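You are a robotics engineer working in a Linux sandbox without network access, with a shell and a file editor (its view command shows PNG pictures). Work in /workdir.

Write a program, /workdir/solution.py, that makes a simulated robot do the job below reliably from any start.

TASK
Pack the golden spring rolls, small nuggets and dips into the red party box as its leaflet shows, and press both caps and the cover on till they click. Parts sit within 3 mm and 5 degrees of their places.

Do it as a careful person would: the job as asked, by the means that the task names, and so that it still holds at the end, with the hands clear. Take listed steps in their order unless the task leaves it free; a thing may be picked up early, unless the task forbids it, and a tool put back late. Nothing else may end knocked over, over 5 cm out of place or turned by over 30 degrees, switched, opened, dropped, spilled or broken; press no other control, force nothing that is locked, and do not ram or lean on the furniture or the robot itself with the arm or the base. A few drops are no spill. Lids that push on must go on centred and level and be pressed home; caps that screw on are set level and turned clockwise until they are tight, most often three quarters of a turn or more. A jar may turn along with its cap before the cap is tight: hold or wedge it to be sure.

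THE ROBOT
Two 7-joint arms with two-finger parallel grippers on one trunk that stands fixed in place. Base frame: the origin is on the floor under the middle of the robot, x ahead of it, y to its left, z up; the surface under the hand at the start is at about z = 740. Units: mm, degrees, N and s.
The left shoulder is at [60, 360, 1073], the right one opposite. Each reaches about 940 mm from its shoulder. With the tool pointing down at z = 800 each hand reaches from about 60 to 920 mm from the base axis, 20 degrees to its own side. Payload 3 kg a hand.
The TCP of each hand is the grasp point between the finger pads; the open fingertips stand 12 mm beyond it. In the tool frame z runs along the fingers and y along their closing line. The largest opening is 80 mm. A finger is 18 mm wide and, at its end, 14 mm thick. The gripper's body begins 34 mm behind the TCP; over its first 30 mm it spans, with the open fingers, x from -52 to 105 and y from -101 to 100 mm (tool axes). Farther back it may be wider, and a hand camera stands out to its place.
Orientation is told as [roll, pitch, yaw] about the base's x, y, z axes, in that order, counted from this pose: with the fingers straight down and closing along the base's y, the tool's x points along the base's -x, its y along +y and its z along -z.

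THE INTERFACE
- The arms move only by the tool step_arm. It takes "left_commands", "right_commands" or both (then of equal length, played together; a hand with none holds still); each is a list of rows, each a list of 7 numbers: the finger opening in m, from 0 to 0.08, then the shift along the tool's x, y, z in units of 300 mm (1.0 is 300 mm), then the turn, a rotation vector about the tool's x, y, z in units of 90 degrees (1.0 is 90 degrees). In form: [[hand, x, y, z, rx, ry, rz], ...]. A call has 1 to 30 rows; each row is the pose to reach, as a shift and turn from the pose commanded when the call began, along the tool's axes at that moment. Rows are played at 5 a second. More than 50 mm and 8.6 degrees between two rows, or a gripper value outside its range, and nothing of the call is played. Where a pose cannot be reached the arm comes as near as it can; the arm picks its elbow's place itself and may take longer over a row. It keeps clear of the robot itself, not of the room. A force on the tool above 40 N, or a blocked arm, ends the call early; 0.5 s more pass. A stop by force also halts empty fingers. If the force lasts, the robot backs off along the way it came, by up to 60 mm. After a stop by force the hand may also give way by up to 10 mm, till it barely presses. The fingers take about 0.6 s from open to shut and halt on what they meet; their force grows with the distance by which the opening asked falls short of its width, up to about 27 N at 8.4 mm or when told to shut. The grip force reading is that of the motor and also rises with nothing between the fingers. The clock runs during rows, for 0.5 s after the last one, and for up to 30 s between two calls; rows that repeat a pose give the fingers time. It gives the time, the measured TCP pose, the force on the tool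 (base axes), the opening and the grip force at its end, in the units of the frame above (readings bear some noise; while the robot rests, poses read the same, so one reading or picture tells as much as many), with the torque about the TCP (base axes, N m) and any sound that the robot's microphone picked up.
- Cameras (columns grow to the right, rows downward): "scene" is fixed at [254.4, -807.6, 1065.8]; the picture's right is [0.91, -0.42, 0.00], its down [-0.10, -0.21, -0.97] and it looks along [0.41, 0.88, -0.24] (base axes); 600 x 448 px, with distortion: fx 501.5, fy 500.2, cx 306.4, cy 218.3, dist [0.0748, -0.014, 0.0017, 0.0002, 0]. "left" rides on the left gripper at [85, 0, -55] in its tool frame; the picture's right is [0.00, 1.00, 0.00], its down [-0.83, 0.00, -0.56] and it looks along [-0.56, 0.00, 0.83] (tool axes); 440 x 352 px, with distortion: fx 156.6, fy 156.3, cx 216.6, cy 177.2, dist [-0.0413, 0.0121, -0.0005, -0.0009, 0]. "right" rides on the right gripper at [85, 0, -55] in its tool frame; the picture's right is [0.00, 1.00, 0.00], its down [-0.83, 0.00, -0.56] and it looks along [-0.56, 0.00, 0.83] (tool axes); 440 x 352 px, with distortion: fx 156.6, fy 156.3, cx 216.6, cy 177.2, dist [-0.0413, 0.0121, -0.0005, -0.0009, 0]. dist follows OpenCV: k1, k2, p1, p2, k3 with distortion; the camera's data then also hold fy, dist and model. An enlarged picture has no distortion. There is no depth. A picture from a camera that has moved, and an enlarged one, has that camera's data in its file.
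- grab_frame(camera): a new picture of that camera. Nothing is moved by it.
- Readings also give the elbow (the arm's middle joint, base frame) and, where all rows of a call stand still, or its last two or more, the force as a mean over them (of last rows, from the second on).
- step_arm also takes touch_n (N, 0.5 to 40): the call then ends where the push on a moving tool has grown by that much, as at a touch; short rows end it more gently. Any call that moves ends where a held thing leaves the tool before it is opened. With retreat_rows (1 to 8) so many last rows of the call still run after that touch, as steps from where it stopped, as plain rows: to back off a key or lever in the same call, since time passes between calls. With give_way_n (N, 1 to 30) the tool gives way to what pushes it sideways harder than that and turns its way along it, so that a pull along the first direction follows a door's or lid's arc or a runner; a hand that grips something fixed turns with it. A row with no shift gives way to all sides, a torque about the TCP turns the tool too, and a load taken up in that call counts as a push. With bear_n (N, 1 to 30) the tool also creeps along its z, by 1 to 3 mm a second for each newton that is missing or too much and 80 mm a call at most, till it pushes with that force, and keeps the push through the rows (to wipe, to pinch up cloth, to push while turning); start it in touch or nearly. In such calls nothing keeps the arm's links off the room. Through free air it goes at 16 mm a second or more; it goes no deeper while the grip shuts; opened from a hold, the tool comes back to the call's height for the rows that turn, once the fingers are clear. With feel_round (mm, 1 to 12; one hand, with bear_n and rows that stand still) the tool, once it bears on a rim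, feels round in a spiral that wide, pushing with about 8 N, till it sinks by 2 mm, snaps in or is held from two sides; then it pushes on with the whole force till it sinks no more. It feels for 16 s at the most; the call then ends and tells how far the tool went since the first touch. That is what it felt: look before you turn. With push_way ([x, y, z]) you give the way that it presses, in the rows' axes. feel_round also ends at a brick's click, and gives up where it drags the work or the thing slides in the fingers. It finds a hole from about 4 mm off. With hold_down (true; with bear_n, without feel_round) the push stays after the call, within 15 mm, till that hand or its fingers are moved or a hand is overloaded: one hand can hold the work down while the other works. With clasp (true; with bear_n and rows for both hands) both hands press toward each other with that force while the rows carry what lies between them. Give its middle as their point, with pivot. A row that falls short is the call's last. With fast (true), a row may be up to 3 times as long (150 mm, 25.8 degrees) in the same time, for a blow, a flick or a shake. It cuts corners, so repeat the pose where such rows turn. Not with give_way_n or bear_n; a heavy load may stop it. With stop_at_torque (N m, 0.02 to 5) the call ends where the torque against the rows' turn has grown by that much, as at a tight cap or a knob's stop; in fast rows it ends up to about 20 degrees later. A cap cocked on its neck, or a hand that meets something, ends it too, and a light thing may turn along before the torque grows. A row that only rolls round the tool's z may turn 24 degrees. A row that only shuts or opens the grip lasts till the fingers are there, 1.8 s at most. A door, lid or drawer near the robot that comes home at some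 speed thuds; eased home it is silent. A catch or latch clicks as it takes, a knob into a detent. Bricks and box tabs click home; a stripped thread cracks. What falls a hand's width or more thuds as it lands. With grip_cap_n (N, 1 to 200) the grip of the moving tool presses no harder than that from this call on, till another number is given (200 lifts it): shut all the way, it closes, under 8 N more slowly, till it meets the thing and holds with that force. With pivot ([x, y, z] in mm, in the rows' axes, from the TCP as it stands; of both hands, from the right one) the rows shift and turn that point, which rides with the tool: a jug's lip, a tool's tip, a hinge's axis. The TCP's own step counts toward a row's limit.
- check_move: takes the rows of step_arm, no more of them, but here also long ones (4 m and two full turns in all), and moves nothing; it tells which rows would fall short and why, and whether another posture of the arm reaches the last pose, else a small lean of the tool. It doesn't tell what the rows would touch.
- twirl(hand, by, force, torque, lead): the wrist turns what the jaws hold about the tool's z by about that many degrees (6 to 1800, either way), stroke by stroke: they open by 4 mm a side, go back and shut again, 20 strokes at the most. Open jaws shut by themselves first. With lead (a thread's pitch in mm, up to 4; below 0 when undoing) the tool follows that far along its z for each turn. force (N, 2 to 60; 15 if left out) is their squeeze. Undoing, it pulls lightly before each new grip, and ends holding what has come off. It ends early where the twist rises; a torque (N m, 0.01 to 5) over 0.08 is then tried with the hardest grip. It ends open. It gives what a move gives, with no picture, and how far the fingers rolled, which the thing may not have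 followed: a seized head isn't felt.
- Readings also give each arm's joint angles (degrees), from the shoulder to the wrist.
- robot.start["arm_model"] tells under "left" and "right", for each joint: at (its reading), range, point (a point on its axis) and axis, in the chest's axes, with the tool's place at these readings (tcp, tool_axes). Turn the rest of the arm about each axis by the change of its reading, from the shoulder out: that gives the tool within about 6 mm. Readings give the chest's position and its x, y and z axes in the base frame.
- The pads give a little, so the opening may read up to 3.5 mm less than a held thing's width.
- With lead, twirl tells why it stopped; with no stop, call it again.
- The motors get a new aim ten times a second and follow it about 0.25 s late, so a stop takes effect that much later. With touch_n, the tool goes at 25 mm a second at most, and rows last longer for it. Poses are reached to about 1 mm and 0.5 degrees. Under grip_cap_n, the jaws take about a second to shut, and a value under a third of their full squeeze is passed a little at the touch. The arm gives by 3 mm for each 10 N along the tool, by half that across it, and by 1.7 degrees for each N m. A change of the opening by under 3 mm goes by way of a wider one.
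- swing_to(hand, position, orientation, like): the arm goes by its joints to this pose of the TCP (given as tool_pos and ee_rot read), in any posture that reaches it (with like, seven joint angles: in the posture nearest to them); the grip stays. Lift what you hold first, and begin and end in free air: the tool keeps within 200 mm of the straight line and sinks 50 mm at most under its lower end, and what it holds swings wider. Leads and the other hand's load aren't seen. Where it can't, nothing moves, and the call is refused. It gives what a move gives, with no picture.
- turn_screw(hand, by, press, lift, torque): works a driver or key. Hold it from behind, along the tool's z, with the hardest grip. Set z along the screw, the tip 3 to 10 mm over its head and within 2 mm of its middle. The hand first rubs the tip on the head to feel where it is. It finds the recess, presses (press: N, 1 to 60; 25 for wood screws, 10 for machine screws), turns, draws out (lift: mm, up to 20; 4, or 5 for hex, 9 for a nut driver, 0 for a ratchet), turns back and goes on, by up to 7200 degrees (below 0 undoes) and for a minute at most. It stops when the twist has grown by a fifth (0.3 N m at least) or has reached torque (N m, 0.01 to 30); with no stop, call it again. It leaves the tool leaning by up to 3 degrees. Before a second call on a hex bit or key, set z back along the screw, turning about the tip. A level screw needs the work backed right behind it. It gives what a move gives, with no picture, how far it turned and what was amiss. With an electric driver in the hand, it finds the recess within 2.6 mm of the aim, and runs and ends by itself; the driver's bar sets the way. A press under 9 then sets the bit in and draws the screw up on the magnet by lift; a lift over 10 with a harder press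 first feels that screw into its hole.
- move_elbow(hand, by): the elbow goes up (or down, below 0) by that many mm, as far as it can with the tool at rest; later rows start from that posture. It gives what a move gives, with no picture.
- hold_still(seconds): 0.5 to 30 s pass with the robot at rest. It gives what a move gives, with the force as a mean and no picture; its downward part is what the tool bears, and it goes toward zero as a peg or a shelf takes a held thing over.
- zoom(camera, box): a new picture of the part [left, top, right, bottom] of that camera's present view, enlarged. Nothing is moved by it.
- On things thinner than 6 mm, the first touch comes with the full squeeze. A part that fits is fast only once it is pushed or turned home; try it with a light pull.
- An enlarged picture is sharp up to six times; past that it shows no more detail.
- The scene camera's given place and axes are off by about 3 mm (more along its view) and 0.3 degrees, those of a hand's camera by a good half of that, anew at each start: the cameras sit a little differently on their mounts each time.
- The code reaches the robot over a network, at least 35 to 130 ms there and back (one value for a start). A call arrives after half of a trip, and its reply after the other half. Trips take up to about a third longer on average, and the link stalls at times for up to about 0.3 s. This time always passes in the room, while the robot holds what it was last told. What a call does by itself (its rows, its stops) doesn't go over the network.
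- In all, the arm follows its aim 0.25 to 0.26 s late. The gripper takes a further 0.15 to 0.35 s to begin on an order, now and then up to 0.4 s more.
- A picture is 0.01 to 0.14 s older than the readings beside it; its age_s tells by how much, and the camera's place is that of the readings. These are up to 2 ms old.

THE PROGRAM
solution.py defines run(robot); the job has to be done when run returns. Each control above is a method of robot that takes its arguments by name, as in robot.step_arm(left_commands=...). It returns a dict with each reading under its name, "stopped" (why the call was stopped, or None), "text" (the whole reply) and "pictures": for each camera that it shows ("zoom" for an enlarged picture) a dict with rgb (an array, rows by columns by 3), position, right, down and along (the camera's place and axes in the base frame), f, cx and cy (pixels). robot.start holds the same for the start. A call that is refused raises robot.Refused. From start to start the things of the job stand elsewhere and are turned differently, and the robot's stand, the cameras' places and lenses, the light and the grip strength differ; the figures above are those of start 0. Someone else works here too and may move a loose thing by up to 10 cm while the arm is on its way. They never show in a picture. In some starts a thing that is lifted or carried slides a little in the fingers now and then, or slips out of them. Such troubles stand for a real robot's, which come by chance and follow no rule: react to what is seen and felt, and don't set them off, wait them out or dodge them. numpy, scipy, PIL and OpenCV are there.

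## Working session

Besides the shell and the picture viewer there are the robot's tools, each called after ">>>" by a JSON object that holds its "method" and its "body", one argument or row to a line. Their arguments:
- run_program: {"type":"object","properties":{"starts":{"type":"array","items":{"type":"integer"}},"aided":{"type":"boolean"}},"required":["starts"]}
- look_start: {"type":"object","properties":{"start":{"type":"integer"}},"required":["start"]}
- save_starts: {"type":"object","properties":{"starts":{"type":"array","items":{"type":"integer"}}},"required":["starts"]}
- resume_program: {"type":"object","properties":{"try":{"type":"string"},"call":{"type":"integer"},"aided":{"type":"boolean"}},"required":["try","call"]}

Start 0 reads:
t: 0.0
left_tool_pos: [623.1, 154.3, 1015.5]
left_ee_rot: [0.0, 0.0, 0.0]
left_force: [0.2, 0.2, 0.4]
left_wrist_torque: [0.01, -0.02, -0.03]
left_finger_gap: 80.0
left_gripper_force: 0.1
left_joint angles: [16.2, 11.9, 4.1, 111.6, -1.0, 56.6, 20.8]
left_elbow: [198.1, 313.6, 1368.8]
right_tool_pos: [556.6, -377.2, 984.3]
right_ee_rot: [0.0, 0.0, 0.0]
right_force: [-0.2, -0.5, 0.3]
right_wrist_torque: [0.01, -0.03, -0.01]
right_finger_gap: 79.9
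right_gripper_force: 0.1
right_joint angles: [-2.3, -2.1, 0.3, 134.9, 0.0, 47.2, -2.0]
right_elbow: [131.4, -362.8, 1391.3]
chest position: [0.1, 0.0, 1072.9]
chest axes: [[1.0, 0.0004, 0.0], [-0.0004, 1.0, 0.0], [0.0, 0.0, 1.0]]
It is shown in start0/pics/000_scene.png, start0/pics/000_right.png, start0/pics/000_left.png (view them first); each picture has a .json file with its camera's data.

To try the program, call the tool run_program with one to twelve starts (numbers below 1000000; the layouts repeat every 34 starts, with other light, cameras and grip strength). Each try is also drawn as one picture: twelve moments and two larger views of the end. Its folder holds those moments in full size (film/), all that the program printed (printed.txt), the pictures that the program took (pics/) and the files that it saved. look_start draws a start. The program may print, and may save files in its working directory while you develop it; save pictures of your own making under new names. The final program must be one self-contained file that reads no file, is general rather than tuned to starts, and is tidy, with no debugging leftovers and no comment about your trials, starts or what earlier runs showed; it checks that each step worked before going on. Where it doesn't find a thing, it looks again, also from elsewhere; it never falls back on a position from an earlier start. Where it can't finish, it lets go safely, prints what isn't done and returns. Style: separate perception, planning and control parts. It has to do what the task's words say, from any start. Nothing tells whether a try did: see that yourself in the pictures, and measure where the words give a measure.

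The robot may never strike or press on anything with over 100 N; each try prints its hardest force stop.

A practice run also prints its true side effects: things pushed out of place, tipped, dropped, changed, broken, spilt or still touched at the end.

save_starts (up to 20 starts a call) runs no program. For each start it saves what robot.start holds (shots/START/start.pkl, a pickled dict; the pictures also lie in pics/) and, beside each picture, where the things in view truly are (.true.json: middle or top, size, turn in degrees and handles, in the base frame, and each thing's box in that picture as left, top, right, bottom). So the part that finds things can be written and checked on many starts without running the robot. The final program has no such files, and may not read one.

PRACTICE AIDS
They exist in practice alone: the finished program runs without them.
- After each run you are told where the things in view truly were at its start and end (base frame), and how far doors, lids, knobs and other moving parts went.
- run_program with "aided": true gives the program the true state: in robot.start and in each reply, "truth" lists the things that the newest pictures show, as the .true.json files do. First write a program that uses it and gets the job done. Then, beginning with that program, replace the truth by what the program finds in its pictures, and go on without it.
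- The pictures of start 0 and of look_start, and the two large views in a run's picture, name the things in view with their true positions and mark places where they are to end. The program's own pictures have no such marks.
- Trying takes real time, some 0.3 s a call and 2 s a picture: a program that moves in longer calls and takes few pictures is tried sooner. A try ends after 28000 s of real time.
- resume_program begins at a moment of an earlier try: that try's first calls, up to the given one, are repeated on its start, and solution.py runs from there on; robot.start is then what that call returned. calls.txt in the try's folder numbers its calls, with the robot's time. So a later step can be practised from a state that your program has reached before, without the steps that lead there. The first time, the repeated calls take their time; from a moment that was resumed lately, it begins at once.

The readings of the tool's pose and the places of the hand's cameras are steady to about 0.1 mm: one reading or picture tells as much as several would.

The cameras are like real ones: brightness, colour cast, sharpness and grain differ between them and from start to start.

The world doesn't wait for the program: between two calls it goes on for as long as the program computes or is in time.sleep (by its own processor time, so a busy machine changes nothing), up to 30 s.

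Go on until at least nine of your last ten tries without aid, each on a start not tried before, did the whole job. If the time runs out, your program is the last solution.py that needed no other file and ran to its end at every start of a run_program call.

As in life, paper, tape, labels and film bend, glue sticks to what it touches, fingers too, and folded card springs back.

```bash
cd /workdir; ls -laR . | head -50; for f in start0/pics/*.json; do echo $f; cat $f; echo; done; nproc; free -g; python3 -c "import cv2, numpy, scipy; print(cv2.__version__, numpy.__version__, scipy.__version__)"
```

```text
.:
total 16
drwxr-xr-x  4 agent agent 4096 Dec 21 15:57 .
drwxr-xr-x 22 root  root  4096 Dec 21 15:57 ..
drwxr-xr-x  2 agent agent 4096 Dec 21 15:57 pics
drwxr-xr-x  3 agent agent 4096 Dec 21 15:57 start0

./pics:
total 8
drwxr-xr-x 2 agent agent 4096 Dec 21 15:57 .
drwxr-xr-x 4 agent agent 4096 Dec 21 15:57 ..

./start0:
total 12
drwxr-xr-x 3 agent agent 4096 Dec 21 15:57 .
drwxr-xr-x 4 agent agent 4096 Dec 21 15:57 ..
drwxr-xr-x 2 agent agent 4096 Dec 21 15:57 pics

./start0/pics:
total 872
drwxr-xr-x 2 agent agent   4096 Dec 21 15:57 .
drwxr-xr-x 3 agent agent   4096 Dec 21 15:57 ..
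-rw-r--r-- 1 agent agent    275 Jan  1  1970 000_left.json
-rw-r--r-- 1 agent agent 237275 Jan  1  1970 000_left.png
-rw-r--r-- 1 agent agent    275 Jan  1  1970 000_right.json
-rw-r--r-- 1 agent agent 224979 Jan  1  1970 000_right.png
-rw-r--r-- 1 agent agent    274 Jan  1  1970 000_scene.json
-rw-r--r-- 1 agent agent 406461 Jan  1  1970 000_scene.png
start0/pics/000_left.json
{"position": [538.3, 153.3, 1071.6], "right": [-0.0017, 1.0, -0.0017], "down": [0.8272, 0.0024, 0.5619], "along": [0.5619, -0.0005, -0.8272], "f": 156.6, "cx": 216.6, "cy": 177.2, "fy": 156.3, "dist": [-0.0413, 0.0121, -0.0005, -0.0009, 0], "model": "radial", "age_s": 0.062}
start0/pics/000_right.json
{"position": [472.4, -377.9, 1039.6], "right": [-0.0017, 1.0, -0.002], "down": [0.8274, 0.0025, 0.5616], "along": [0.5616, -0.0008, -0.8274], "f": 156.6, "cx": 216.6, "cy": 177.2, "fy": 156.3, "dist": [-0.0413, 0.0121, -0.0005, -0.0009, 0], "model": "radial", "age_s": 0.085}
start0/pics/000_scene.json
{"position": [254.4, -807.6, 1065.8], "right": [0.9053, -0.4247, 0.0], "down": [-0.1006, -0.2144, -0.9716], "along": [0.4126, 0.8796, -0.2368], "f": 501.5, "cx": 306.4, "cy": 218.3, "fy": 500.2, "dist": [0.0748, -0.014, 0.0017, 0.0002, 0], "model": "radial", "age_s": 0.093}
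2
               total        used        free      shared  buff/cache   available
Mem:               3           0           3           0           0           3
Swap:              0           0           0
4.12.0 2.3.5 1.16.1
```

View /workdir/start0/pics/000_scene.png

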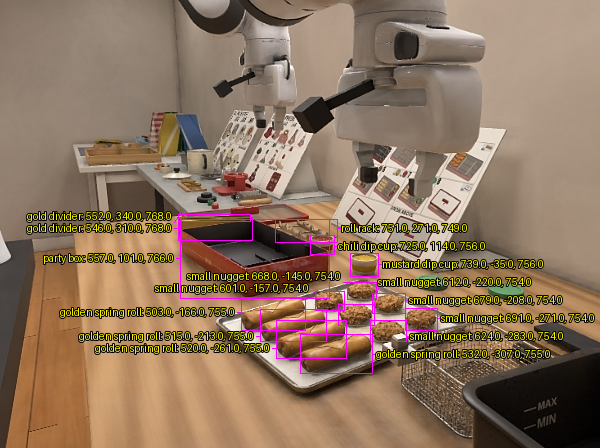

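View /workdir/start0/pics/000_left.png

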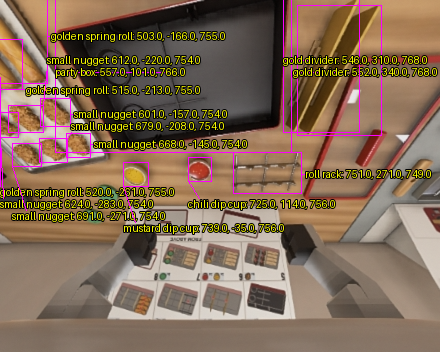

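View /workdir/start0/pics/000_right.png

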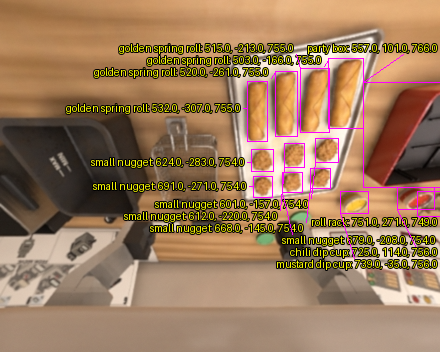

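>>> {"method": "save_starts", "body": {
  "starts": [0,1,2,3,4,5,6,7,8,9,10,11,12,13,14,15,16,17,18,19]
}}

```text
shots/0: start.pkl, pics/000_scene.true.json, pics/000_right.true.json, pics/000_left.true.json
shots/1: start.pkl, pics/000_scene.true.json, pics/000_right.true.json, pics/000_left.true.json
shots/2: start.pkl, pics/000_scene.true.json, pics/000_right.true.json, pics/000_left.true.json
shots/3: start.pkl, pics/000_scene.true.json, pics/000_right.true.json, pics/000_left.true.json
shots/4: start.pkl, pics/000_scene.true.json, pics/000_right.true.json, pics/000_left.true.json
shots/5: start.pkl, pics/000_scene.true.json, pics/000_right.true.json, pics/000_left.true.json
shots/6: start.pkl, pics/000_scene.true.json, pics/000_right.true.json, pics/000_left.true.json
shots/7: start.pkl, pics/000_scene.true.json, pics/000_right.true.json, pics/000_left.true.json
shots/8: start.pkl, pics/000_scene.true.json, pics/000_right.true.json, pics/000_left.true.json
shots/9: start.pkl, pics/000_scene.true.json, pics/000_right.true.json, pics/000_left.true.json
shots/10: start.pkl, pics/000_scene.true.json, pics/000_right.true.json, pics/000_left.true.json
shots/11: start.pkl, pics/000_scene.true.json, pics/000_right.true.json, pics/000_left.true.json
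shots/12: start.pkl, pics/000_scene.true.json, pics/000_right.true.json, pics/000_left.true.json
shots/13: start.pkl, pics/000_scene.true.json, pics/000_right.true.json, pics/000_left.true.json
shots/14: start.pkl, pics/000_scene.true.json, pics/000_right.true.json, pics/000_left.true.json
shots/15: start.pkl, pics/000_scene.true.json, pics/000_right.true.json, pics/000_left.true.json
shots/16: start.pkl, pics/000_scene.true.json, pics/000_right.true.json, pics/000_left.true.json
shots/17: start.pkl, pics/000_scene.true.json, pics/000_right.true.json, pics/000_left.true.json
shots/18: start.pkl, pics/000_scene.true.json, pics/000_right.true.json, pics/000_left.true.json
shots/19: start.pkl, pics/000_scene.true.json, pics/000_right.true.json, pics/000_left.true.json
```

>>> {"method": "look_start", "body": {
  "start": 1
}}

```text
t: 0.0
left_tool_pos: [480.6, 182.4, 1006.9]
left_ee_rot: [0.0, 0.0, 0.0]
left_force: [0.0, -0.7, 0.1]
left_wrist_torque: [0.0, -0.02, 0.02]
left_finger_gap: 80.1
left_gripper_force: 0.0
left_joint angles: [15.9, -10.8, 6.9, 140.9, 1.7, 49.8, 21.6]
left_elbow: [75.9, 344.1, 1397.0]
right_tool_pos: [554.3, -299.6, 1061.3]
right_ee_rot: [0.0, 0.0, 0.0]
right_force: [0.0, -0.5, 0.1]
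right_wrist_torque: [0.0, 0.02, -0.02]
right_finger_gap: 79.9
right_gripper_force: 0.0
right_joint angles: [3.6, -7.8, 3.2, 129.1, 0.5, 58.7, 6.6]
right_elbow: [98.7, -352.3, 1397.1]
chest position: [-0.1, -0.1, 1073.0]
chest axes: [[1.0, 0.0, 0.0], [0.0, 1.0, 0.0], [0.0, 0.0, 1.0]]
pictures: runs/002_start1/pics/000_scene.png, runs/002_start1/pics/000_right.png, runs/002_start1/pics/000_left.png
```

```bash
cd /workdir; ls shots/0 shots/0/pics runs/*; cat shots/0/pics/000_left.true.json; echo; cat shots/0/pics/000_scene.true.json; python3 -c "
import pickle
d=pickle.load(open('shots/0/start.pkl','rb'))
for k,v in d.items():
    if k=='pictures':
        for c,p in v.items(): print(c,{a:(b if a!='rgb' else b.shape) for a,b in p.items()})
    else: print(k,v)
"
```

```text
runs/002_start1:
pics

shots/0:
pics
start.pkl

shots/0/pics:
000_left.json
000_left.png
000_left.true.json
000_right.json
000_right.png
000_right.true.json
000_scene.json
000_scene.png
000_scene.true.json
{"time_s": 0.0, "things": [{"name": "party box", "centre": [557.0, 101.0, 766.0], "size": [306.0, 176.0, 52.0], "yaw": -81.0, "tilt": 0, "foot_top_z": [740.0, 792.0], "box": [55, -5, 291, 152]}, {"name": "gold divider", "centre": [552.0, 340.0, 768.0], "size": [4.0, 169.0, 44.0], "yaw": -102.0, "tilt": 0, "foot_top_z": [746.0, 790.0], "box": [297, 5, 381, 135]}, {"name": "gold divider", "centre": [546.0, 310.0, 768.0], "size": [4.0, 169.0, 44.0], "yaw": -102.0, "tilt": 0, "foot_top_z": [746.0, 790.0], "box": [283, -1, 359, 132]}, {"name": "roll rack", "centre": [751.0, 271.0, 749.0], "size": [109.0, 156.0, 18.0], "yaw": 3.0, "tilt": 0, "foot_top_z": [740.0, 758.0], "box": [233, 152, 301, 193]}, {"name": "golden spring roll", "centre": [503.0, -166.0, 755.0], "size": [99.0, 29.0, 23.0], "yaw": 13.0,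 "tilt": 0, "foot_top_z": [744.0, 767.0], "box": [-20, -7, 47, 83]}, {"name": "golden spring roll", "centre": [515.0, -213.0, 755.0], "size": [99.0, 29.0, 23.0], "yaw": 8.0, "tilt": 0, "foot_top_z": [744.0, 767.0], "box": [-15, 39, 22, 89]}, {"name": "golden spring roll", "centre": [520.0, -261.0, 755.0], "size": [99.0, 29.0, 23.0], "yaw": 12.0, "tilt": 0, "foot_top_z": [744.0, 767.0], "box": [-13, 77, 0, 94]}, {"name": "golden spring roll", "centre": [532.0, -307.0, 755.0], "size": [99.0, 29.0, 23.0], "yaw": 7.0, "tilt": 0, "foot_top_z": [744.0, 767.0]}, {"name": "small nugget", "centre": [601.0, -157.0, 754.0], "size": [49.0, 38.0, 21.0], "yaw": 18.0, "tilt": 0, "foot_top_z": [744.0, 765.0], "box": [40, 98, 70, 126]}, {"name": "small nugget", "centre": [612.0, -220.0, 754.0], "size": [49.0, 38.0, 21.0], "yaw": 0.0, "tilt": 0, "foot_top_z": [744.0, 765.0], "box": [8, 105, 43, 132]}, {"name": "small nugget", "centre": [624.0, -283.0, 754.0], "size": [49.0, 38.0, 21.0], "yaw": 14.0, "tilt": 0, "foot_top_z": [744.0, 765.0], "box": [-12, 112, 18, 137]}, {"name": "small nugget", "centre": [668.0, -145.0, 754.0], "size": [49.0, 38.0, 21.0], "yaw": 4.0, "tilt": 0, "foot_top_z": [744.0, 765.0], "box": [66, 133, 90, 157]}, {"name": "small nugget", "centre": [679.0, -208.0, 754.0], "size": [49.0, 38.0, 21.0], "yaw": 22.0, "tilt": 0, "foot_top_z": [744.0, 765.0], "box": [39, 138, 67, 162]}, {"name": "small nugget", "centre": [691.0, -271.0, 754.0], "size": [49.0, 38.0, 21.0], "yaw": 7.0, "tilt": 0, "foot_top_z": [744.0, 765.0], "box": [12, 143, 41, 166]}, {"name": "chili dip cup", "centre": [725.0, 114.0, 756.0], "size": [51.0, 51.0, 32.0], "yaw": -82.0, "tilt": 0, "foot_top_z": [740.0, 772.0], "box": [188, 157, 211, 181]}, {"name": "mustard dip cup", "centre": [739.0, -35.0, 756.0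], "size": [51.0, 51.0, 32.0], "yaw": -117.0, "tilt": 0, "foot_top_z": [740.0, 772.0], "box": [123, 162, 148, 186]}]}
{"time_s": 0.0, "things": [{"name": "party box", "centre": [557.0, 101.0, 766.0], "size": [306.0, 176.0, 52.0], "yaw": -81.0, "tilt": 0, "foot_top_z": [740.0, 792.0], "box": [180, 219, 329, 298]}, {"name": "gold divider", "centre": [552.0, 340.0, 768.0], "size": [4.0, 169.0, 44.0], "yaw": -102.0, "tilt": 0, "foot_top_z": [746.0, 790.0], "box": [178, 214, 250, 221]}, {"name": "gold divider", "centre": [546.0, 310.0, 768.0], "size": [4.0, 169.0, 44.0], "yaw": -102.0, "tilt": 0, "foot_top_z": [746.0, 790.0], "box": [178, 217, 252, 240]}, {"name": "roll rack", "centre": [751.0, 271.0, 749.0], "size": [109.0, 156.0, 18.0], "yaw": 3.0, "tilt": 0, "foot_top_z": [740.0, 758.0], "box": [275, 219, 337, 242]}, {"name": "golden spring roll", "centre": [503.0, -166.0, 755.0], "size": [99.0, 29.0, 23.0], "yaw": 13.0, "tilt": 0, "foot_top_z": [744.0, 767.0], "box": [241, 297, 305, 330]}, {"name": "golden spring roll", "centre": [515.0, -213.0, 755.0], "size": [99.0, 29.0, 23.0], "yaw": 8.0, "tilt": 0, "foot_top_z": [744.0, 767.0], "box": [260, 309, 326, 341]}, {"name": "golden spring roll", "centre": [520.0, -261.0, 755.0], "size": [99.0, 29.0, 23.0], "yaw": 12.0, "tilt": 0, "foot_top_z": [744.0, 767.0], "box": [276, 320, 346, 358]}, {"name": "golden spring roll", "centre": [532.0, -307.0, 755.0], "size": [99.0, 29.0, 23.0], "yaw": 7.0, "tilt": 0, "foot_top_z": [744.0, 767.0], "box": [300, 334, 372, 373]}, {"name": "small nugget", "centre": [601.0, -157.0, 754.0], "size": [49.0, 38.0, 21.0], "yaw": 18.0, "tilt": 0, "foot_top_z": [744.0, 765.0], "box": [315, 291, 344, 310]}, {"name": "small nugget", "centre": [612.0, -220.0, 754.0], "size": [49.0, 38.0, 21.0], "yaw": 0.0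, "tilt": 0, "foot_top_z": [744.0, 765.0], "box": [338, 304, 374, 325]}, {"name": "small nugget", "centre": [624.0, -283.0, 754.0], "size": [49.0, 38.0, 21.0], "yaw": 14.0, "tilt": 0, "foot_top_z": [744.0, 765.0], "box": [370, 320, 406, 341]}, {"name": "small nugget", "centre": [668.0, -145.0, 754.0], "size": [49.0, 38.0, 21.0], "yaw": 4.0, "tilt": 0, "foot_top_z": [744.0, 765.0], "box": [347, 282, 376, 299]}, {"name": "small nugget", "centre": [679.0, -208.0, 754.0], "size": [49.0, 38.0, 21.0], "yaw": 22.0, "tilt": 0, "foot_top_z": [744.0, 765.0], "box": [372, 293, 405, 313]}, {"name": "small nugget", "centre": [691.0, -271.0, 754.0], "size": [49.0, 38.0, 21.0], "yaw": 7.0, "tilt": 0, "foot_top_z": [744.0, 765.0], "box": [405, 308, 437, 330]}, {"name": "chili dip cup", "centre": [725.0, 114.0, 756.0], "size": [51.0, 51.0, 32.0], "yaw": -82.0, "tilt": 0, "foot_top_z": [740.0, 772.0], "box": [310, 235, 334, 254]}, {"name": "mustard dip cup", "centre": [739.0, -35.0, 756.0], "size": [51.0, 51.0, 32.0], "yaw": -117.0, "tilt": 0, "foot_top_z": [740.0, 772.0], "box": [350, 253, 378, 276]}]}stopped None
text t: 0.0
left_tool_pos: [623.1, 154.3, 1015.5]
left_ee_rot: [0.0, 0.0, 0.0]
left_force: [0.2, 0.2, 0.4]
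left_wrist_torque: [0.01, -0.02, -0.03]
left_finger_gap: 80.0
left_gripper_force: 0.1
left_joint angles: [16.2, 11.9, 4.1, 111.6, -1.0, 56.6, 20.8]
left_elbow: [198.1, 313.6, 1368.8]
right_tool_pos: [556.6, -377.2, 984.3]
right_ee_rot: [0.0, 0.0, 0.0]
right_force: [-0.2, -0.5, 0.3]
right_wrist_torque: [0.01, -0.03, -0.01]
right_finger_gap: 79.9
right_gripper_force: 0.1
right_joint angles: [-2.3, -2.1, 0.3, 134.9, 0.0, 47.2, -2.0]
right_elbow: [131.4, -362.8, 1391.3]
chest position: [0.1, 0.0, 1072.9]
chest axes: [[1.0, 0.0004, 0.0], [-0.0004, 1.0, 0.0], [0.0, 0.0, 1.0]]
t 0.0
left_tool_pos [623.1, 154.3, 1015.5]
left_ee_rot [0.0, 0.0, 0.0]
left_force [0.2, 0.2, 0.4]
left_wrist_torque [0.01, -0.02, -0.03]
left_finger_gap 80.0
left_gripper_force 0.1
left_joint angles [16.2, 11.9, 4.1, 111.6, -1.0, 56.6, 20.8]
left_elbow [198.1, 313.6, 1368.8]
right_tool_pos [556.6, -377.2, 984.3]
right_ee_rot [0.0, 0.0, 0.0]
right_force [-0.2, -0.5, 0.3]
right_wrist_torque [0.01, -0.03, -0.01]
right_finger_gap 79.9
right_gripper_force 0.1
right_joint angles [-2.3, -2.1, 0.3, 134.9, 0.0, 47.2, -2.0]
right_elbow [131.4, -362.8, 1391.3]
chest position [0.1, 0.0, 1072.9]
chest axes [[1.0, 0.0004, 0.0], [-0.0004, 1.0, 0.0], [0.0, 0.0, 1.0]]
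scene {'position': array([ 254.4, -807.6, 1065.8]), 'right': array([ 0.9053, -0.4247,  0.    ]), 'down': array([-0.1006, -0.2144, -0.9716]), 'along': array([ 0.4126,  0.8796, -0.2368]), 'f': 501.5, 'cx': 306.4, 'cy': 218.3, 'fy': 500.2, 'dist': array([ 0.0748, -0.014 ,  0.0017,  0.0002,  0.    ]), 'model': 'radial', 'age_s': 0.093, 'rgb': (448, 600, 3)}
right {'position': array([ 472.4, -377.9, 1039.6]), 'right': array([-0.0017,  1.    , -0.002 ]), 'down': array([0.8274, 0.0025, 0.5616]), 'along': array([ 5.616e-01, -8.000e-04, -8.274e-01]), 'f': 156.6, 'cx': 216.6, 'cy': 177.2, 'fy': 156.3, 'dist': array([-0.0413,  0.0121, -0.0005, -0.0009,  0.    ]), 'model': 'radial', 'age_s': 0.085, 'rgb': (352, 440, 3)}
left {'position': array([ 538.3,  153.3, 1071.6]), 'right': array([-0.0017,  1.    , -0.0017]), 'down': array([0.8272, 0.0024, 0.5619]), 'along': array([ 5.619e-01, -5.000e-04, -8.272e-01]), 'f': 156.6, 'cx': 216.6, 'cy': 177.2, 'fy': 156.3, 'dist': array([-0.0413,  0.0121, -0.0005, -0.0009,  0.    ]), 'model': 'radial', 'age_s': 0.062, 'rgb': (352, 440, 3)}
arm_model {'left': {'at': [16.25, 11.89, 4.05, 111.57, -1.0, 56.57, 20.79], 'range': [[-164.0, 164.0], [-99.0, 99.0], [-164.0, 164.0], [6.0, 174.0], [-164.0, 164.0], [-33.0, 179.0], [-209.0, 119.0]], 'point': [[60.0, 360.0, 0.0], [60.0, 360.0, 0.0], [122.5, 341.8, 309.2], [198.2, 313.7, 292.3], [540.8, 185.3, 149.6], [540.8, 185.3, 149.6], [623.1, 154.1, 42.6]], 'axis': [[0.0, 0.0, -1.0], [0.2798, 0.9601, 0.0], [-0.1978, 0.0576, -0.9786], [0.3455, 0.9383, -0.0146], [-0.7804, 0.2959, 0.5508], [0.3546, 0.935, 0.0], [-0.0001, 0.0, 1.0]], 'slides': [False, False, False, False, False, False, False], 'tcp': [623.1, 154.1, -57.4], 'tool_axes': [[-1.0, -0.0004, -0.0001], [-0.0004, 1.0, 0.0], [0.0001, 0.0, -1.0]]}, 'right':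 {'at': [-2.32, -2.09, 0.34, 134.92, 0.01, 47.17, -2.02], 'range': [[-164.0, 164.0], [-99.0, 99.0], [-164.0, 164.0], [6.0, 174.0], [-164.0, 164.0], [-33.0, 179.0], [-209.0, 119.0]], 'point': [[60.0, -360.0, 0.0], [60.0, -360.0, 0.0], [48.5, -359.5, 315.8], [130.9, -362.4, 318.8], [468.4, -374.1, 118.2], [468.4, -374.1, 118.2], [556.3, -377.2, 11.2]], 'axis': [[0.0, 0.0, 1.0], [0.0405, 0.9992, 0.0], [-0.0364, 0.0015, 0.9993], [0.0346, 0.9994, -0.0002], [0.7329, -0.0255, -0.6798], [0.0348, 0.9994, 0.0], [-0.0001, 0.0, -1.0]], 'slides': [False, False, False, False, False, False, False], 'tcp': [556.3, -377.2, -88.8], 'tool_axes': [[-1.0, -0.0004, 0.0001], [-0.0004, 1.0, 0.0], [-0.0001, 0.0, -1.0]]}}
```

View /workdir/runs/002_start1/pics/000_scene.png

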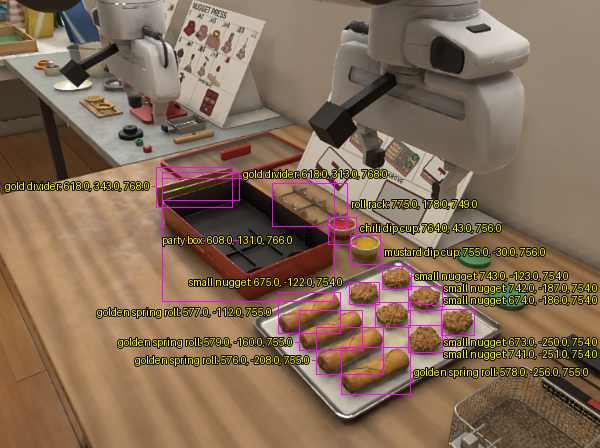

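```bash
cd /workdir; mkdir -p viz; cat > mont.py <<'EOF'
import sys, cv2, numpy as np
def mont(files, out, cols=3, scale=1.0):
    ims=[cv2.imread(f) for f in files]
    h=max(i.shape[0] for i in ims); w=max(i.shape[1] for i in ims)
    rows=(len(ims)+cols-1)//cols
    M=np.zeros((rows*h,cols*w,3),np.uint8)
    for k,i in enumerate(ims):
        M[(k//cols)*h:(k//cols)*h+i.shape[0],(k%cols)*w:(k%cols)*w+i.shape[1]]=i
    if scale!=1: M=cv2.resize(M,None,fx=scale,fy=scale,interpolation=cv2.INTER_AREA if scale<1 else cv2.INTER_CUBIC)
    cv2.imwrite(out,M)
if __name__=='__main__':
    mont(sys.argv[4:],sys.argv[1],int(sys.argv[2]),float(sys.argv[3]))
EOF
python3 mont.py viz/a.png 3 1 shots/{0,1,2,3,4,5,6,7,8}/pics/000_scene.png
python3 mont.py viz/b.png 4 1 shots/{0,1,2,3,4,5,6,7,8,9,10,11}/pics/000_left.png
```

```text
(no output)
```

View /workdir/viz/a.png

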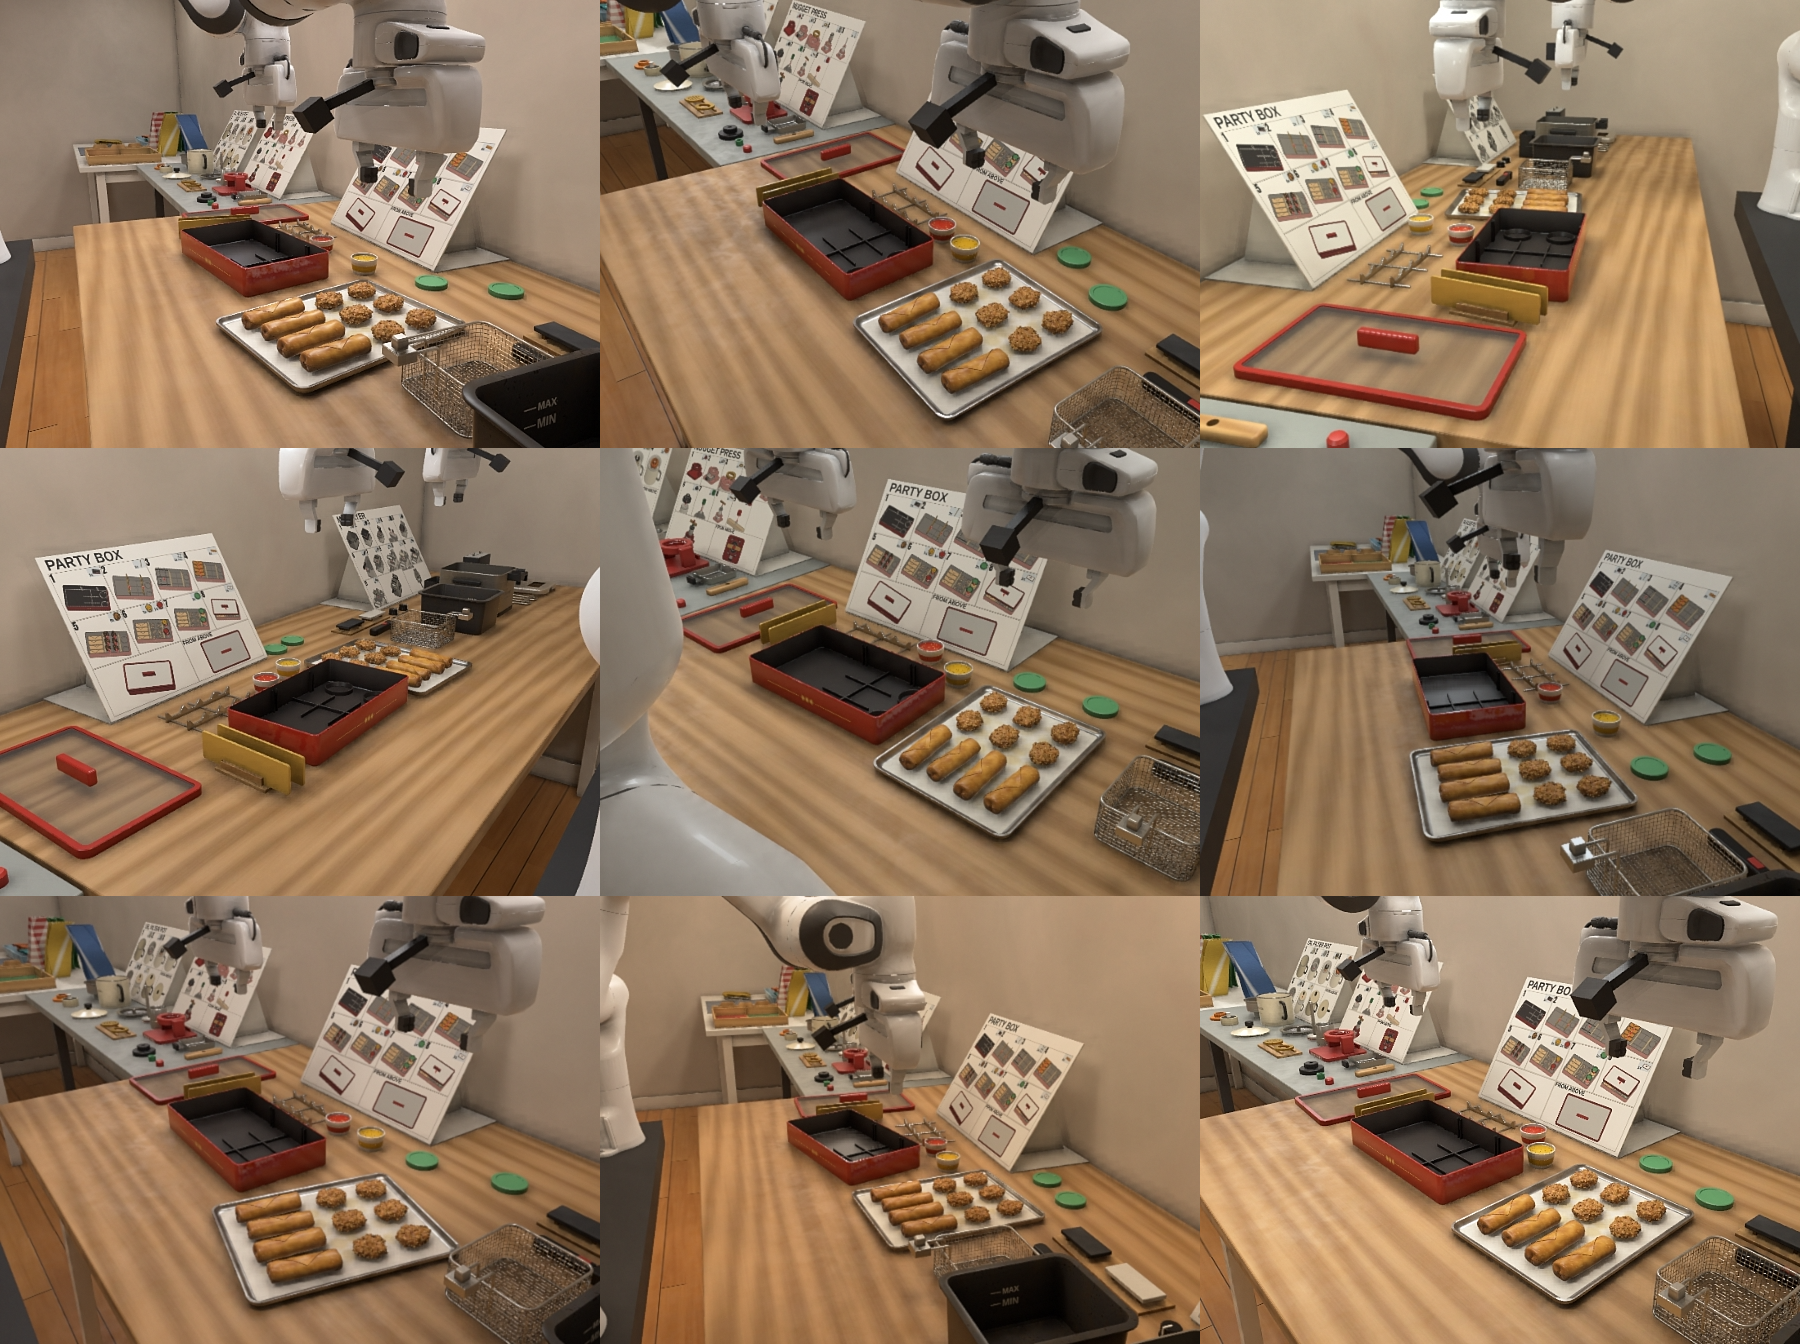

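View /workdir/viz/b.png

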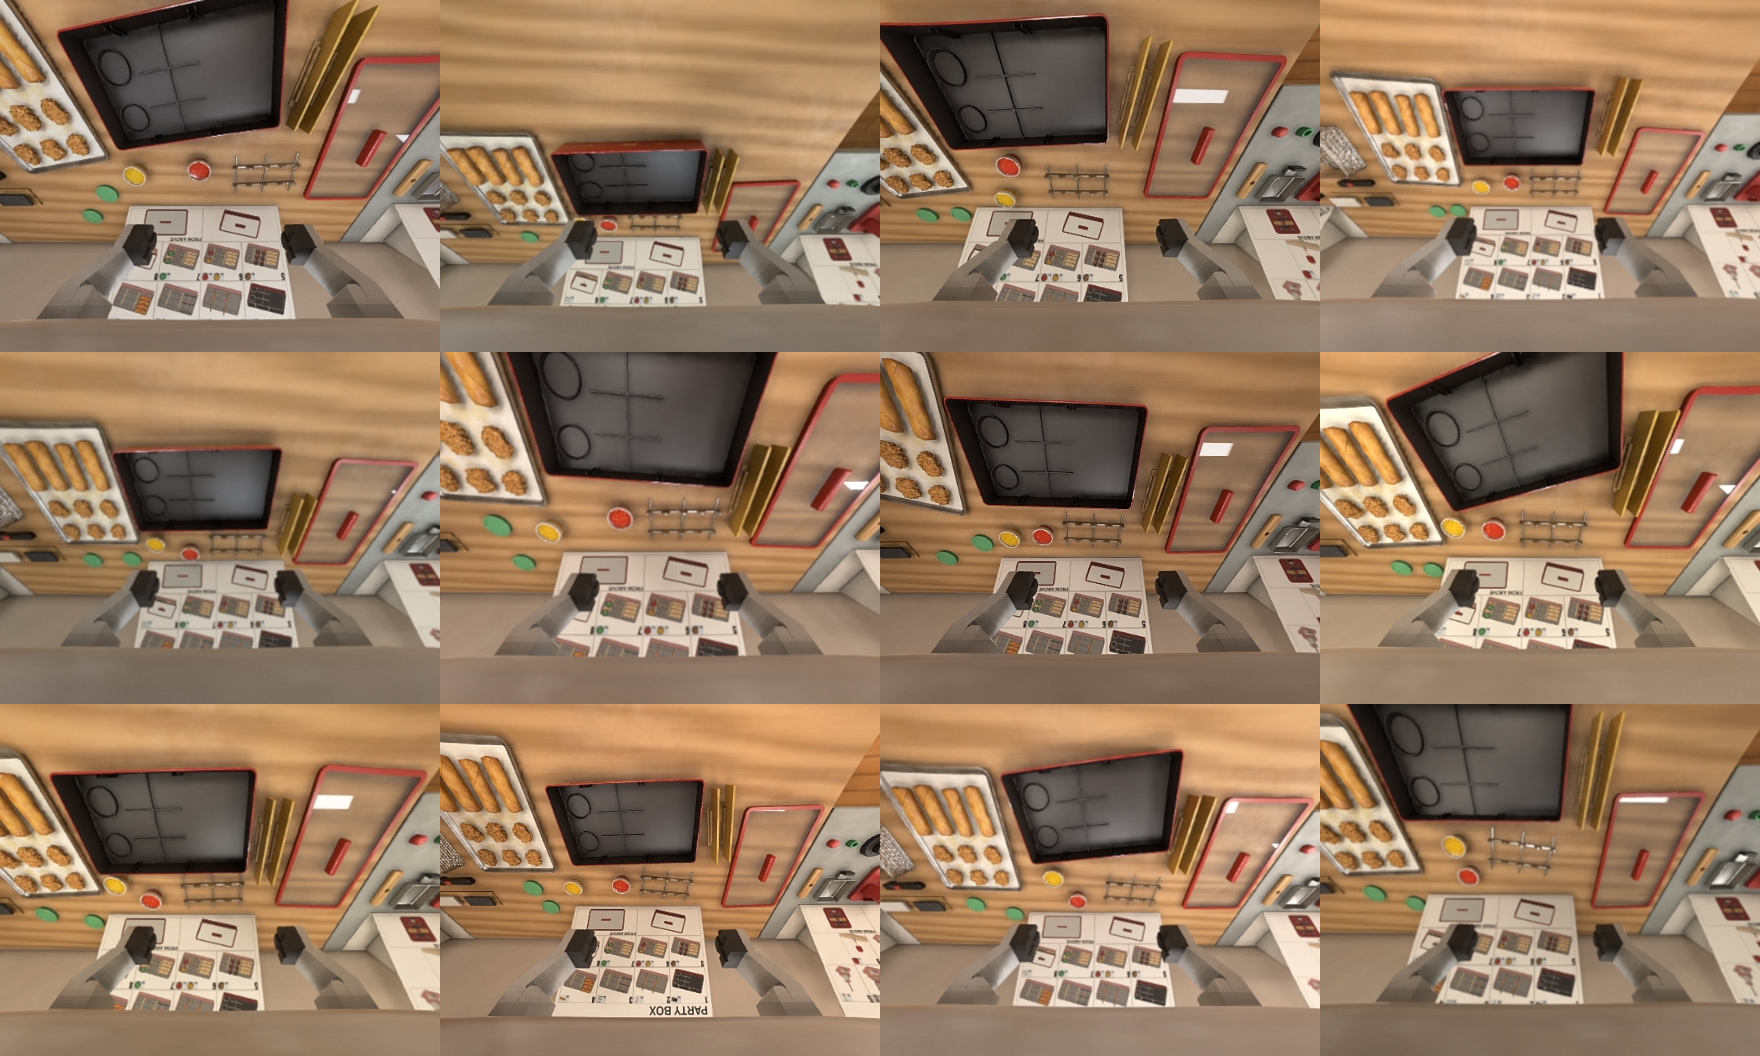

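```bash
cd /workdir; cat > base.py <<'EOF'
import numpy as np, cv2, pickle, json
from scipy.spatial.transform import Rotation as Rot
R0=np.diag([-1.,1.,-1.])
def rpy2R(rpy): return Rot.from_euler('xyz',rpy,degrees=True).as_matrix()@R0
def R2rpy(R): return Rot.from_matrix(R@R0).as_euler('xyz',degrees=True)
class Arm:
    def __init__(s,robot,side):
        s.r=robot; s.side=side; st=robot.start
        s.p=np.array(st[side+'_tool_pos'],float); s.R=rpy2R(st[side+'_ee_rot']); s.gap=min(80,st[side+'_finger_gap']); s.last=st
    def rows(s,poses):
        out=[]
        for p,R,g in poses:
            d=s.R.T@(np.asarray(p,float)-s.p)/300
            rv=Rot.from_matrix(s.R.T@R).as_rotvec(degrees=True)/90
            out.append([g/1000,*map(float,d),*map(float,rv)])
        return out
    def go(s,p=None,R=None,gap=None,step=40,astep=7.5,hold=0,**kw):
        p=s.p.copy() if p is None else np.asarray(p,float); R=s.R if R is None else R; gap=s.gap if gap is None else gap
        rv=Rot.from_matrix(s.R.T@R).as_rotvec(degrees=True)
        n=max(1,int(np.ceil(max(np.linalg.norm(p-s.p)/step,np.linalg.norm(rv)/astep))))
        poses=[(s.p+(p-s.p)*k/n,s.R@Rot.from_rotvec(rv*k/n,degrees=True).as_matrix(),gap) for k in range(1,n+1)]
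        poses+= [poses[-1]]*hold
        while poses:
            ch,poses=poses[:30],poses[30:]
            r=s.r.step_arm(**{s.side+'_commands':s.rows(ch)},**kw)
            s.last=r; s.gap=gap
            if r['stopped']:
                s.p=np.array(r[s.side+'_tool_pos'],float); s.R=rpy2R(r[s.side+'_ee_rot'])
                print('STOP',r['stopped']); return r
            s.p,s.R=ch[-1][0],ch[-1][1]
        return r
def project(pic,P):
    P=np.atleast_2d(P)-np.array(pic['position'])
    z=P@pic['along']; x=P@pic['right']/z; y=P@pic['down']/z
    d=pic.get('dist')
    if d is not None:
        k1,k2,p1,p2,k3=d; r2=x*x+y*y; g=1+k1*r2+k2*r2*r2+k3*r2**3
        x,y=x*g+2*p1*x*y+p2*(r2+2*x*x), y*g+p1*(r2+2*y*y)+2*p2*x*y
    return np.c_[pic['cx']+pic['f']*x,pic['cy']+pic.get('fy',pic['f'])*y]
N=[0]
def save(pic,name,extra=None):
    cv2.imwrite(name+'.png',pic['rgb'][:,:,::-1])
    d={k:v for k,v in pic.items() if k!='rgb'}; d['extra']=extra
    pickle.dump(d,open(name+'.pkl','wb'))
EOF
cat base.py > solution.py; cat >> solution.py <<'EOF'
def run(robot):
    L=Arm(robot,'left'); Rr=Arm(robot,'right')
    print(json.dumps(robot.start.get('truth')))
    r=L.go([650,120,1000],rpy2R([0,-30,0]))
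    print(r['text']); print(r.keys(), r['pictures'].keys())
    r=robot.grab_frame(camera='left'); print(r['text'])
    save(r['pictures']['left'],'l0')
    k=0
    for box in ([110,60,330,236],[110,100,220,188],[220,100,330,188],[110,170,220,258],[220,170,330,258]):
        r=robot.zoom(camera='left',box=box); z=r['pictures']['zoom']; print(r['text'],{a:(b if a!='rgb' else b.shape) for a,b in z.items()})
        save(z,'z%d'%k); k+=1
EOF
```

```text
(no output)
```

>>> {"method": "run_program", "body": {
  "starts": [0],
  "aided": true
}}

```text
start 0: the program ran to its end; ended at 2 s after 7 calls; force stops 0; side effects: none; picture: runs/003_start0/film.png
truly, at the start (base frame, mm): party box middle [557.0, 101.0, 766.0], turned -81.0 degrees; gold divider middle [552.0, 340.0, 768.0], turned -102.0 degrees; gold divider middle [546.0, 310.0, 768.0], turned -102.0 degrees; roll rack middle [751.0, 271.0, 749.0], turned 3.0 degrees; golden spring roll middle [503.0, -166.0, 755.0], turned 13.0 degrees; golden spring roll middle [515.0, -213.0, 755.0], turned 8.0 degrees; golden spring roll middle [520.0, -261.0, 755.0], turned 12.0 degrees; golden spring roll middle [532.0, -307.0, 755.0], turned 7.0 degrees; small nugget middle [601.0, -157.0, 754.0], turned 18.0 degrees; small nugget middle [612.0, -220.0, 754.0], turned 0.0 degrees; small nugget middle [624.0, -283.0, 754.0], turned 14.0 degrees; small nugget middle [668.0, -145.0, 754.0], turned 4.0 degrees; small nugget middle [679.0, -208.0, 754.0], turned 22.0 degrees; small nugget middle [691.0, -271.0, 754.0], turned 7.0 degrees; chili dip cup middle [725.0, 114.0, 756.0], turned -82.0 degrees; mustard dip cup middle [739.0, -35.0, 756.0], turned -117.0 degrees
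truly, at the end (base frame, mm): party box middle [557.0, 101.0, 766.0], turned -81.0 degrees; gold divider middle [552.0, 340.0, 768.0], turned -102.0 degrees; gold divider middle [546.0, 310.0, 768.0], turned -102.0 degrees; roll rack middle [751.0, 271.0, 749.0], turned 3.0 degrees; golden spring roll middle [503.0, -166.0, 755.0], turned 13.0 degrees; golden spring roll middle [515.0, -213.0, 755.0], turned 8.0 degrees; golden spring roll middle [520.0, -261.0, 755.0], turned 12.0 degrees; golden spring roll middle [532.0, -307.0, 755.0], turned 7.0 degrees; small nugget middle [601.0, -157.0, 754.0], turned 18.0 degrees; small nugget middle [612.0, -220.0, 754.0], turned 0.0 degrees; small nugget middle [624.0, -283.0, 754.0], turned 14.0 degrees; small nugget middle [668.0, -145.0, 754.0], turned 4.0 degrees; small nugget middle [679.0, -208.0, 754.0], turned 22.0 degrees; small nugget middle [691.0, -271.0, 754.0], turned 7.0 degrees; chili dip cup middle [725.0, 114.0, 756.0], turned -82.0 degrees; mustard dip cup middle [739.0, -35.0, 756.0], turned -117.0 degrees
9.3, 49.6]
left_elbow: [190.7, 307.2, 1365.9]
right_tool_pos: [556.4, -377.4, 984.2]
right_ee_rot: [0.0, 0.0, 0.0]
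right_force: [0.4, 0.7, 0.6]
right_wrist_torque: [-0.01, 0.02, -0.04]
right_finger_gap: 79.9
right_gripper_force: 0.0
right_joint angles: [-2.3, -2.1, 0.3, 134.9, 0.0, 47.2, -2.0]
right_elbow: [131.4, -362.8, 1391.3]
left joints allow a turn about the tool's z of: [270.0, -130.0]
chest position: [0.2, -0.1, 1072.9]
chest axes: [[1.0, 0.0, -0.0001], [0.0, 1.0, 0.0001], [0.0001, -0.0001, 1.0]]
dict_keys(['stopped', 'text', 't', 'left_tool_pos', 'left_ee_rot', 'left_force', 'left_wrist_torque', 'left_finger_gap', 'left_gripper_force', 'left_joint angles', 'left_elbow', 'right_tool_pos', 'right_ee_rot', 'right_force', 'right_wrist_torque', 'right_finger_gap', 'right_gripper_force', 'right_joint angles', 'right_elbow', "left joints allow a turn about the tool's z of", 'chest position', 'chest axes', 'truth', 'pictures']) dict_keys([])
taken
1.93 times; it has an f, cx and cy of its own {'position': array([ 549.6,  118.7, 1006.8]), 'right': array([-0.0021,  1.    , -0.0031]), 'down': array([0.4376, 0.0036, 0.8992]), 'along': array([ 8.992e-01,  5.000e-04, -4.376e-01]), 'f': 302.1, 'cx': 212.4, 'cy': 233.8, 'age_s': 0.081, 'rgb': (351, 440, 3)}
3.89 times; it has an f, cx and cy of its own {'position': array([ 549.7,  118.8, 1006.8]), 'right': array([-0.0021,  1.    , -0.0032]), 'down': array([0.4377, 0.0037, 0.8991]), 'along': array([ 8.991e-01,  4.000e-04, -4.377e-01]), 'f': 609.5, 'cx': 425.2, 'cy': 307.7, 'age_s': 0.084, 'rgb': (351, 440, 3)}
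3.87 times; it has an f, cx and cy of its own {'position': array([ 549.7,  118.7, 1006.8]), 'right': array([-0.002 ,  1.    , -0.0033]), 'down': array([0.4379, 0.0038, 0.899 ]), 'along': array([ 8.990e-01,  3.000e-04, -4.379e-01]), 'f': 606.8, 'cx': -12.6, 'cy': 307.6, 'age_s': 0.087, 'rgb': (351, 440, 3)}
3.89 times; it has an f, cx and cy of its own {'position': array([ 549.7,  118.7, 1006.8]), 'right': array([-0.0019,  1.    , -0.0034]), 'down': array([0.4379, 0.0038, 0.899 ]), 'along': array([ 8.990e-01,  2.000e-04, -4.379e-01]), 'f': 608.4, 'cx': 425.1, 'cy': 28.2, 'age_s': 0.08, 'rgb': (351, 440, 3)}
3.87 times; it has an f, cx and cy of its own {'position': array([ 549.7,  118.7, 1006.9]), 'right': array([-0.0019,  1.    , -0.0035]), 'down': array([0.4379, 0.0039, 0.899 ]), 'along': array([ 8.990e-01,  2.000e-04, -4.379e-01]), 'f': 605.6, 'cx': -12.5, 'cy': 28.1, 'age_s': 0.084, 'rgb': (351, 440, 3)}
```

```bash
cd /workdir; ls -R runs/003_start0 | head -50; head -c 3000 runs/003_start0/printed.txt; cat runs/003_start0/calls.txt; cd runs/003_start0; python3 - <<'EOF'
import cv2,numpy as np
ims=[cv2.rotate(cv2.imread(f+'.png'),cv2.ROTATE_180) for f in ['l0','z0','z4','z3','z2','z1']]
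ims=[cv2.resize(i,(880,704),interpolation=cv2.INTER_CUBIC) for i in ims]
cv2.imwrite('../../viz/a.png',np.vstack([np.hstack(ims[0:2]),np.hstack(ims[2:4]),np.hstack(ims[4:6])]))
EOF
```

```text
runs/003_start0:
calls.txt
film
film.png
l0.pkl
l0.png
pics
printed.txt
solution.py
z0.pkl
z0.png
z1.pkl
z1.png
z2.pkl
z2.png
z3.pkl
z3.png
z4.pkl
z4.png

runs/003_start0/film:
00_0s.png
01_0s.png
02_0s.png
03_0s.png
04_0s.png
05_0s.png
06_2s.png
07_2s.png
08_2s.png
09_2s.png
10_2s.png
11_2s.png

runs/003_start0/pics:
000_left.json
000_left.png
000_right.json
000_right.png
000_scene.json
000_scene.png
002_left.json
002_left.png
003_zoom.json
003_zoom.png
004_zoom.json
004_zoom.png
005_zoom.json
005_zoom.png
006_zoom.json
[{"name": "party box", "centre": [557.0, 101.0, 766.0], "size": [306.0, 176.0, 52.0], "yaw": -81.0, "tilt": 0, "foot_top_z": [740.0, 792.0]}, {"name": "gold divider", "centre": [552.0, 340.0, 768.0], "size": [4.0, 169.0, 44.0], "yaw": -102.0, "tilt": 0, "foot_top_z": [746.0, 790.0]}, {"name": "gold divider", "centre": [546.0, 310.0, 768.0], "size": [4.0, 169.0, 44.0], "yaw": -102.0, "tilt": 0, "foot_top_z": [746.0, 790.0]}, {"name": "roll rack", "centre": [751.0, 271.0, 749.0], "size": [109.0, 156.0, 18.0], "yaw": 3.0, "tilt": 0, "foot_top_z": [740.0, 758.0]}, {"name": "golden spring roll", "centre": [503.0, -166.0, 755.0], "size": [99.0, 29.0, 23.0], "yaw": 13.0, "tilt": 0, "foot_top_z": [744.0, 767.0]}, {"name": "golden spring roll", "centre": [515.0, -213.0, 755.0], "size": [99.0, 29.0, 23.0], "yaw": 8.0, "tilt": 0, "foot_top_z": [744.0, 767.0]}, {"name": "golden spring roll", "centre": [520.0, -261.0, 755.0], "size": [99.0, 29.0, 23.0], "yaw": 12.0, "tilt": 0, "foot_top_z": [744.0, 767.0]}, {"name": "golden spring roll", "centre": [532.0, -307.0, 755.0], "size":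 [99.0, 29.0, 23.0], "yaw": 7.0, "tilt": 0, "foot_top_z": [744.0, 767.0]}, {"name": "small nugget", "centre": [601.0, -157.0, 754.0], "size": [49.0, 38.0, 21.0], "yaw": 18.0, "tilt": 0, "foot_top_z": [744.0, 765.0]}, {"name": "small nugget", "centre": [612.0, -220.0, 754.0], "size": [49.0, 38.0, 21.0], "yaw": 0.0, "tilt": 0, "foot_top_z": [744.0, 765.0]}, {"name": "small nugget", "centre": [624.0, -283.0, 754.0], "size": [49.0, 38.0, 21.0], "yaw": 14.0, "tilt": 0, "foot_top_z": [744.0, 765.0]}, {"name": "small nugget", "centre": [668.0, -145.0, 754.0], "size": [49.0, 38.0, 21.0], "yaw": 4.0, "tilt": 0, "foot_top_z": [744.0, 765.0]}, {"name": "small nugget", "centre": [679.0, -208.0, 754.0], "size": [49.0, 38.0, 21.0], "yaw": 22.0, "tilt": 0, "foot_top_z": [744.0, 765.0]}, {"name": "small nugget", "centre": [691.0, -271.0, 754.0], "size": [49.0, 38.0, 21.0], "yaw": 7.0, "tilt": 0, "foot_top_z": [744.0, 765.0]}, {"name": "chili dip cup", "centre": [725.0, 114.0, 756.0], "size": [51.0, 51.0, 32.0], "yaw": -82.0, "tilt": 0, "foot_top_z": [740.0, 772.0]}, {"name": "mustard dip cup", "centre": [739.0, -35.0, 756.0], "size": [51.0, 51.0, 32.0], "yaw": -117.0, "tilt": 0, "foot_top_z": [740.0, 772.0]}]
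t: 1.5
left_tool_pos: [650.3, 119.6, 1000.6]
left_ee_rot: [-0.1, -29.9, 0.1]
left_force: [-0.2, 0.5, -0.6]
left_wrist_torque: [0.01, -0.01, 0.03]
left_finger_gap: 80.0
left_gripper_force: 0.0
left_joint angles: [24.2, 11.2, -2.7, 124.2, -31.9, 19.3, 49.6]
left_elbow: [190.7, 307.2, 1365.9]
right_tool_pos: [556.4, -377.4, 984.2]
right_ee_rot: [0.0, 0.0, 0.0]
right_force: [0.4, 0.7, 0.6]
right_wrist_torque: [-0.01, 0.02, -0.04]
right_finger_gap: 79.9
right_gripper_force: 0.0
right_joint angles: [-2.3, -2.1, 0.3, 134.9, 0.0, 47.2, -2.0]
right_elbow: [131.4, -362.8, 1391.3]
left joints allow a turn about the tool's z of: [270.0, -130.0]
chest position: [0.2, -0.1, 1072.9]
chest axes: [[1.0, 0.0, -0.01 1.5 s step_arm
2 1.5 s grab_frame
3 1.6 s zoom
4 1.7 s zoom
5 1.7 s zoom
6 1.8 s zoom
7 1.9 s zoom
```

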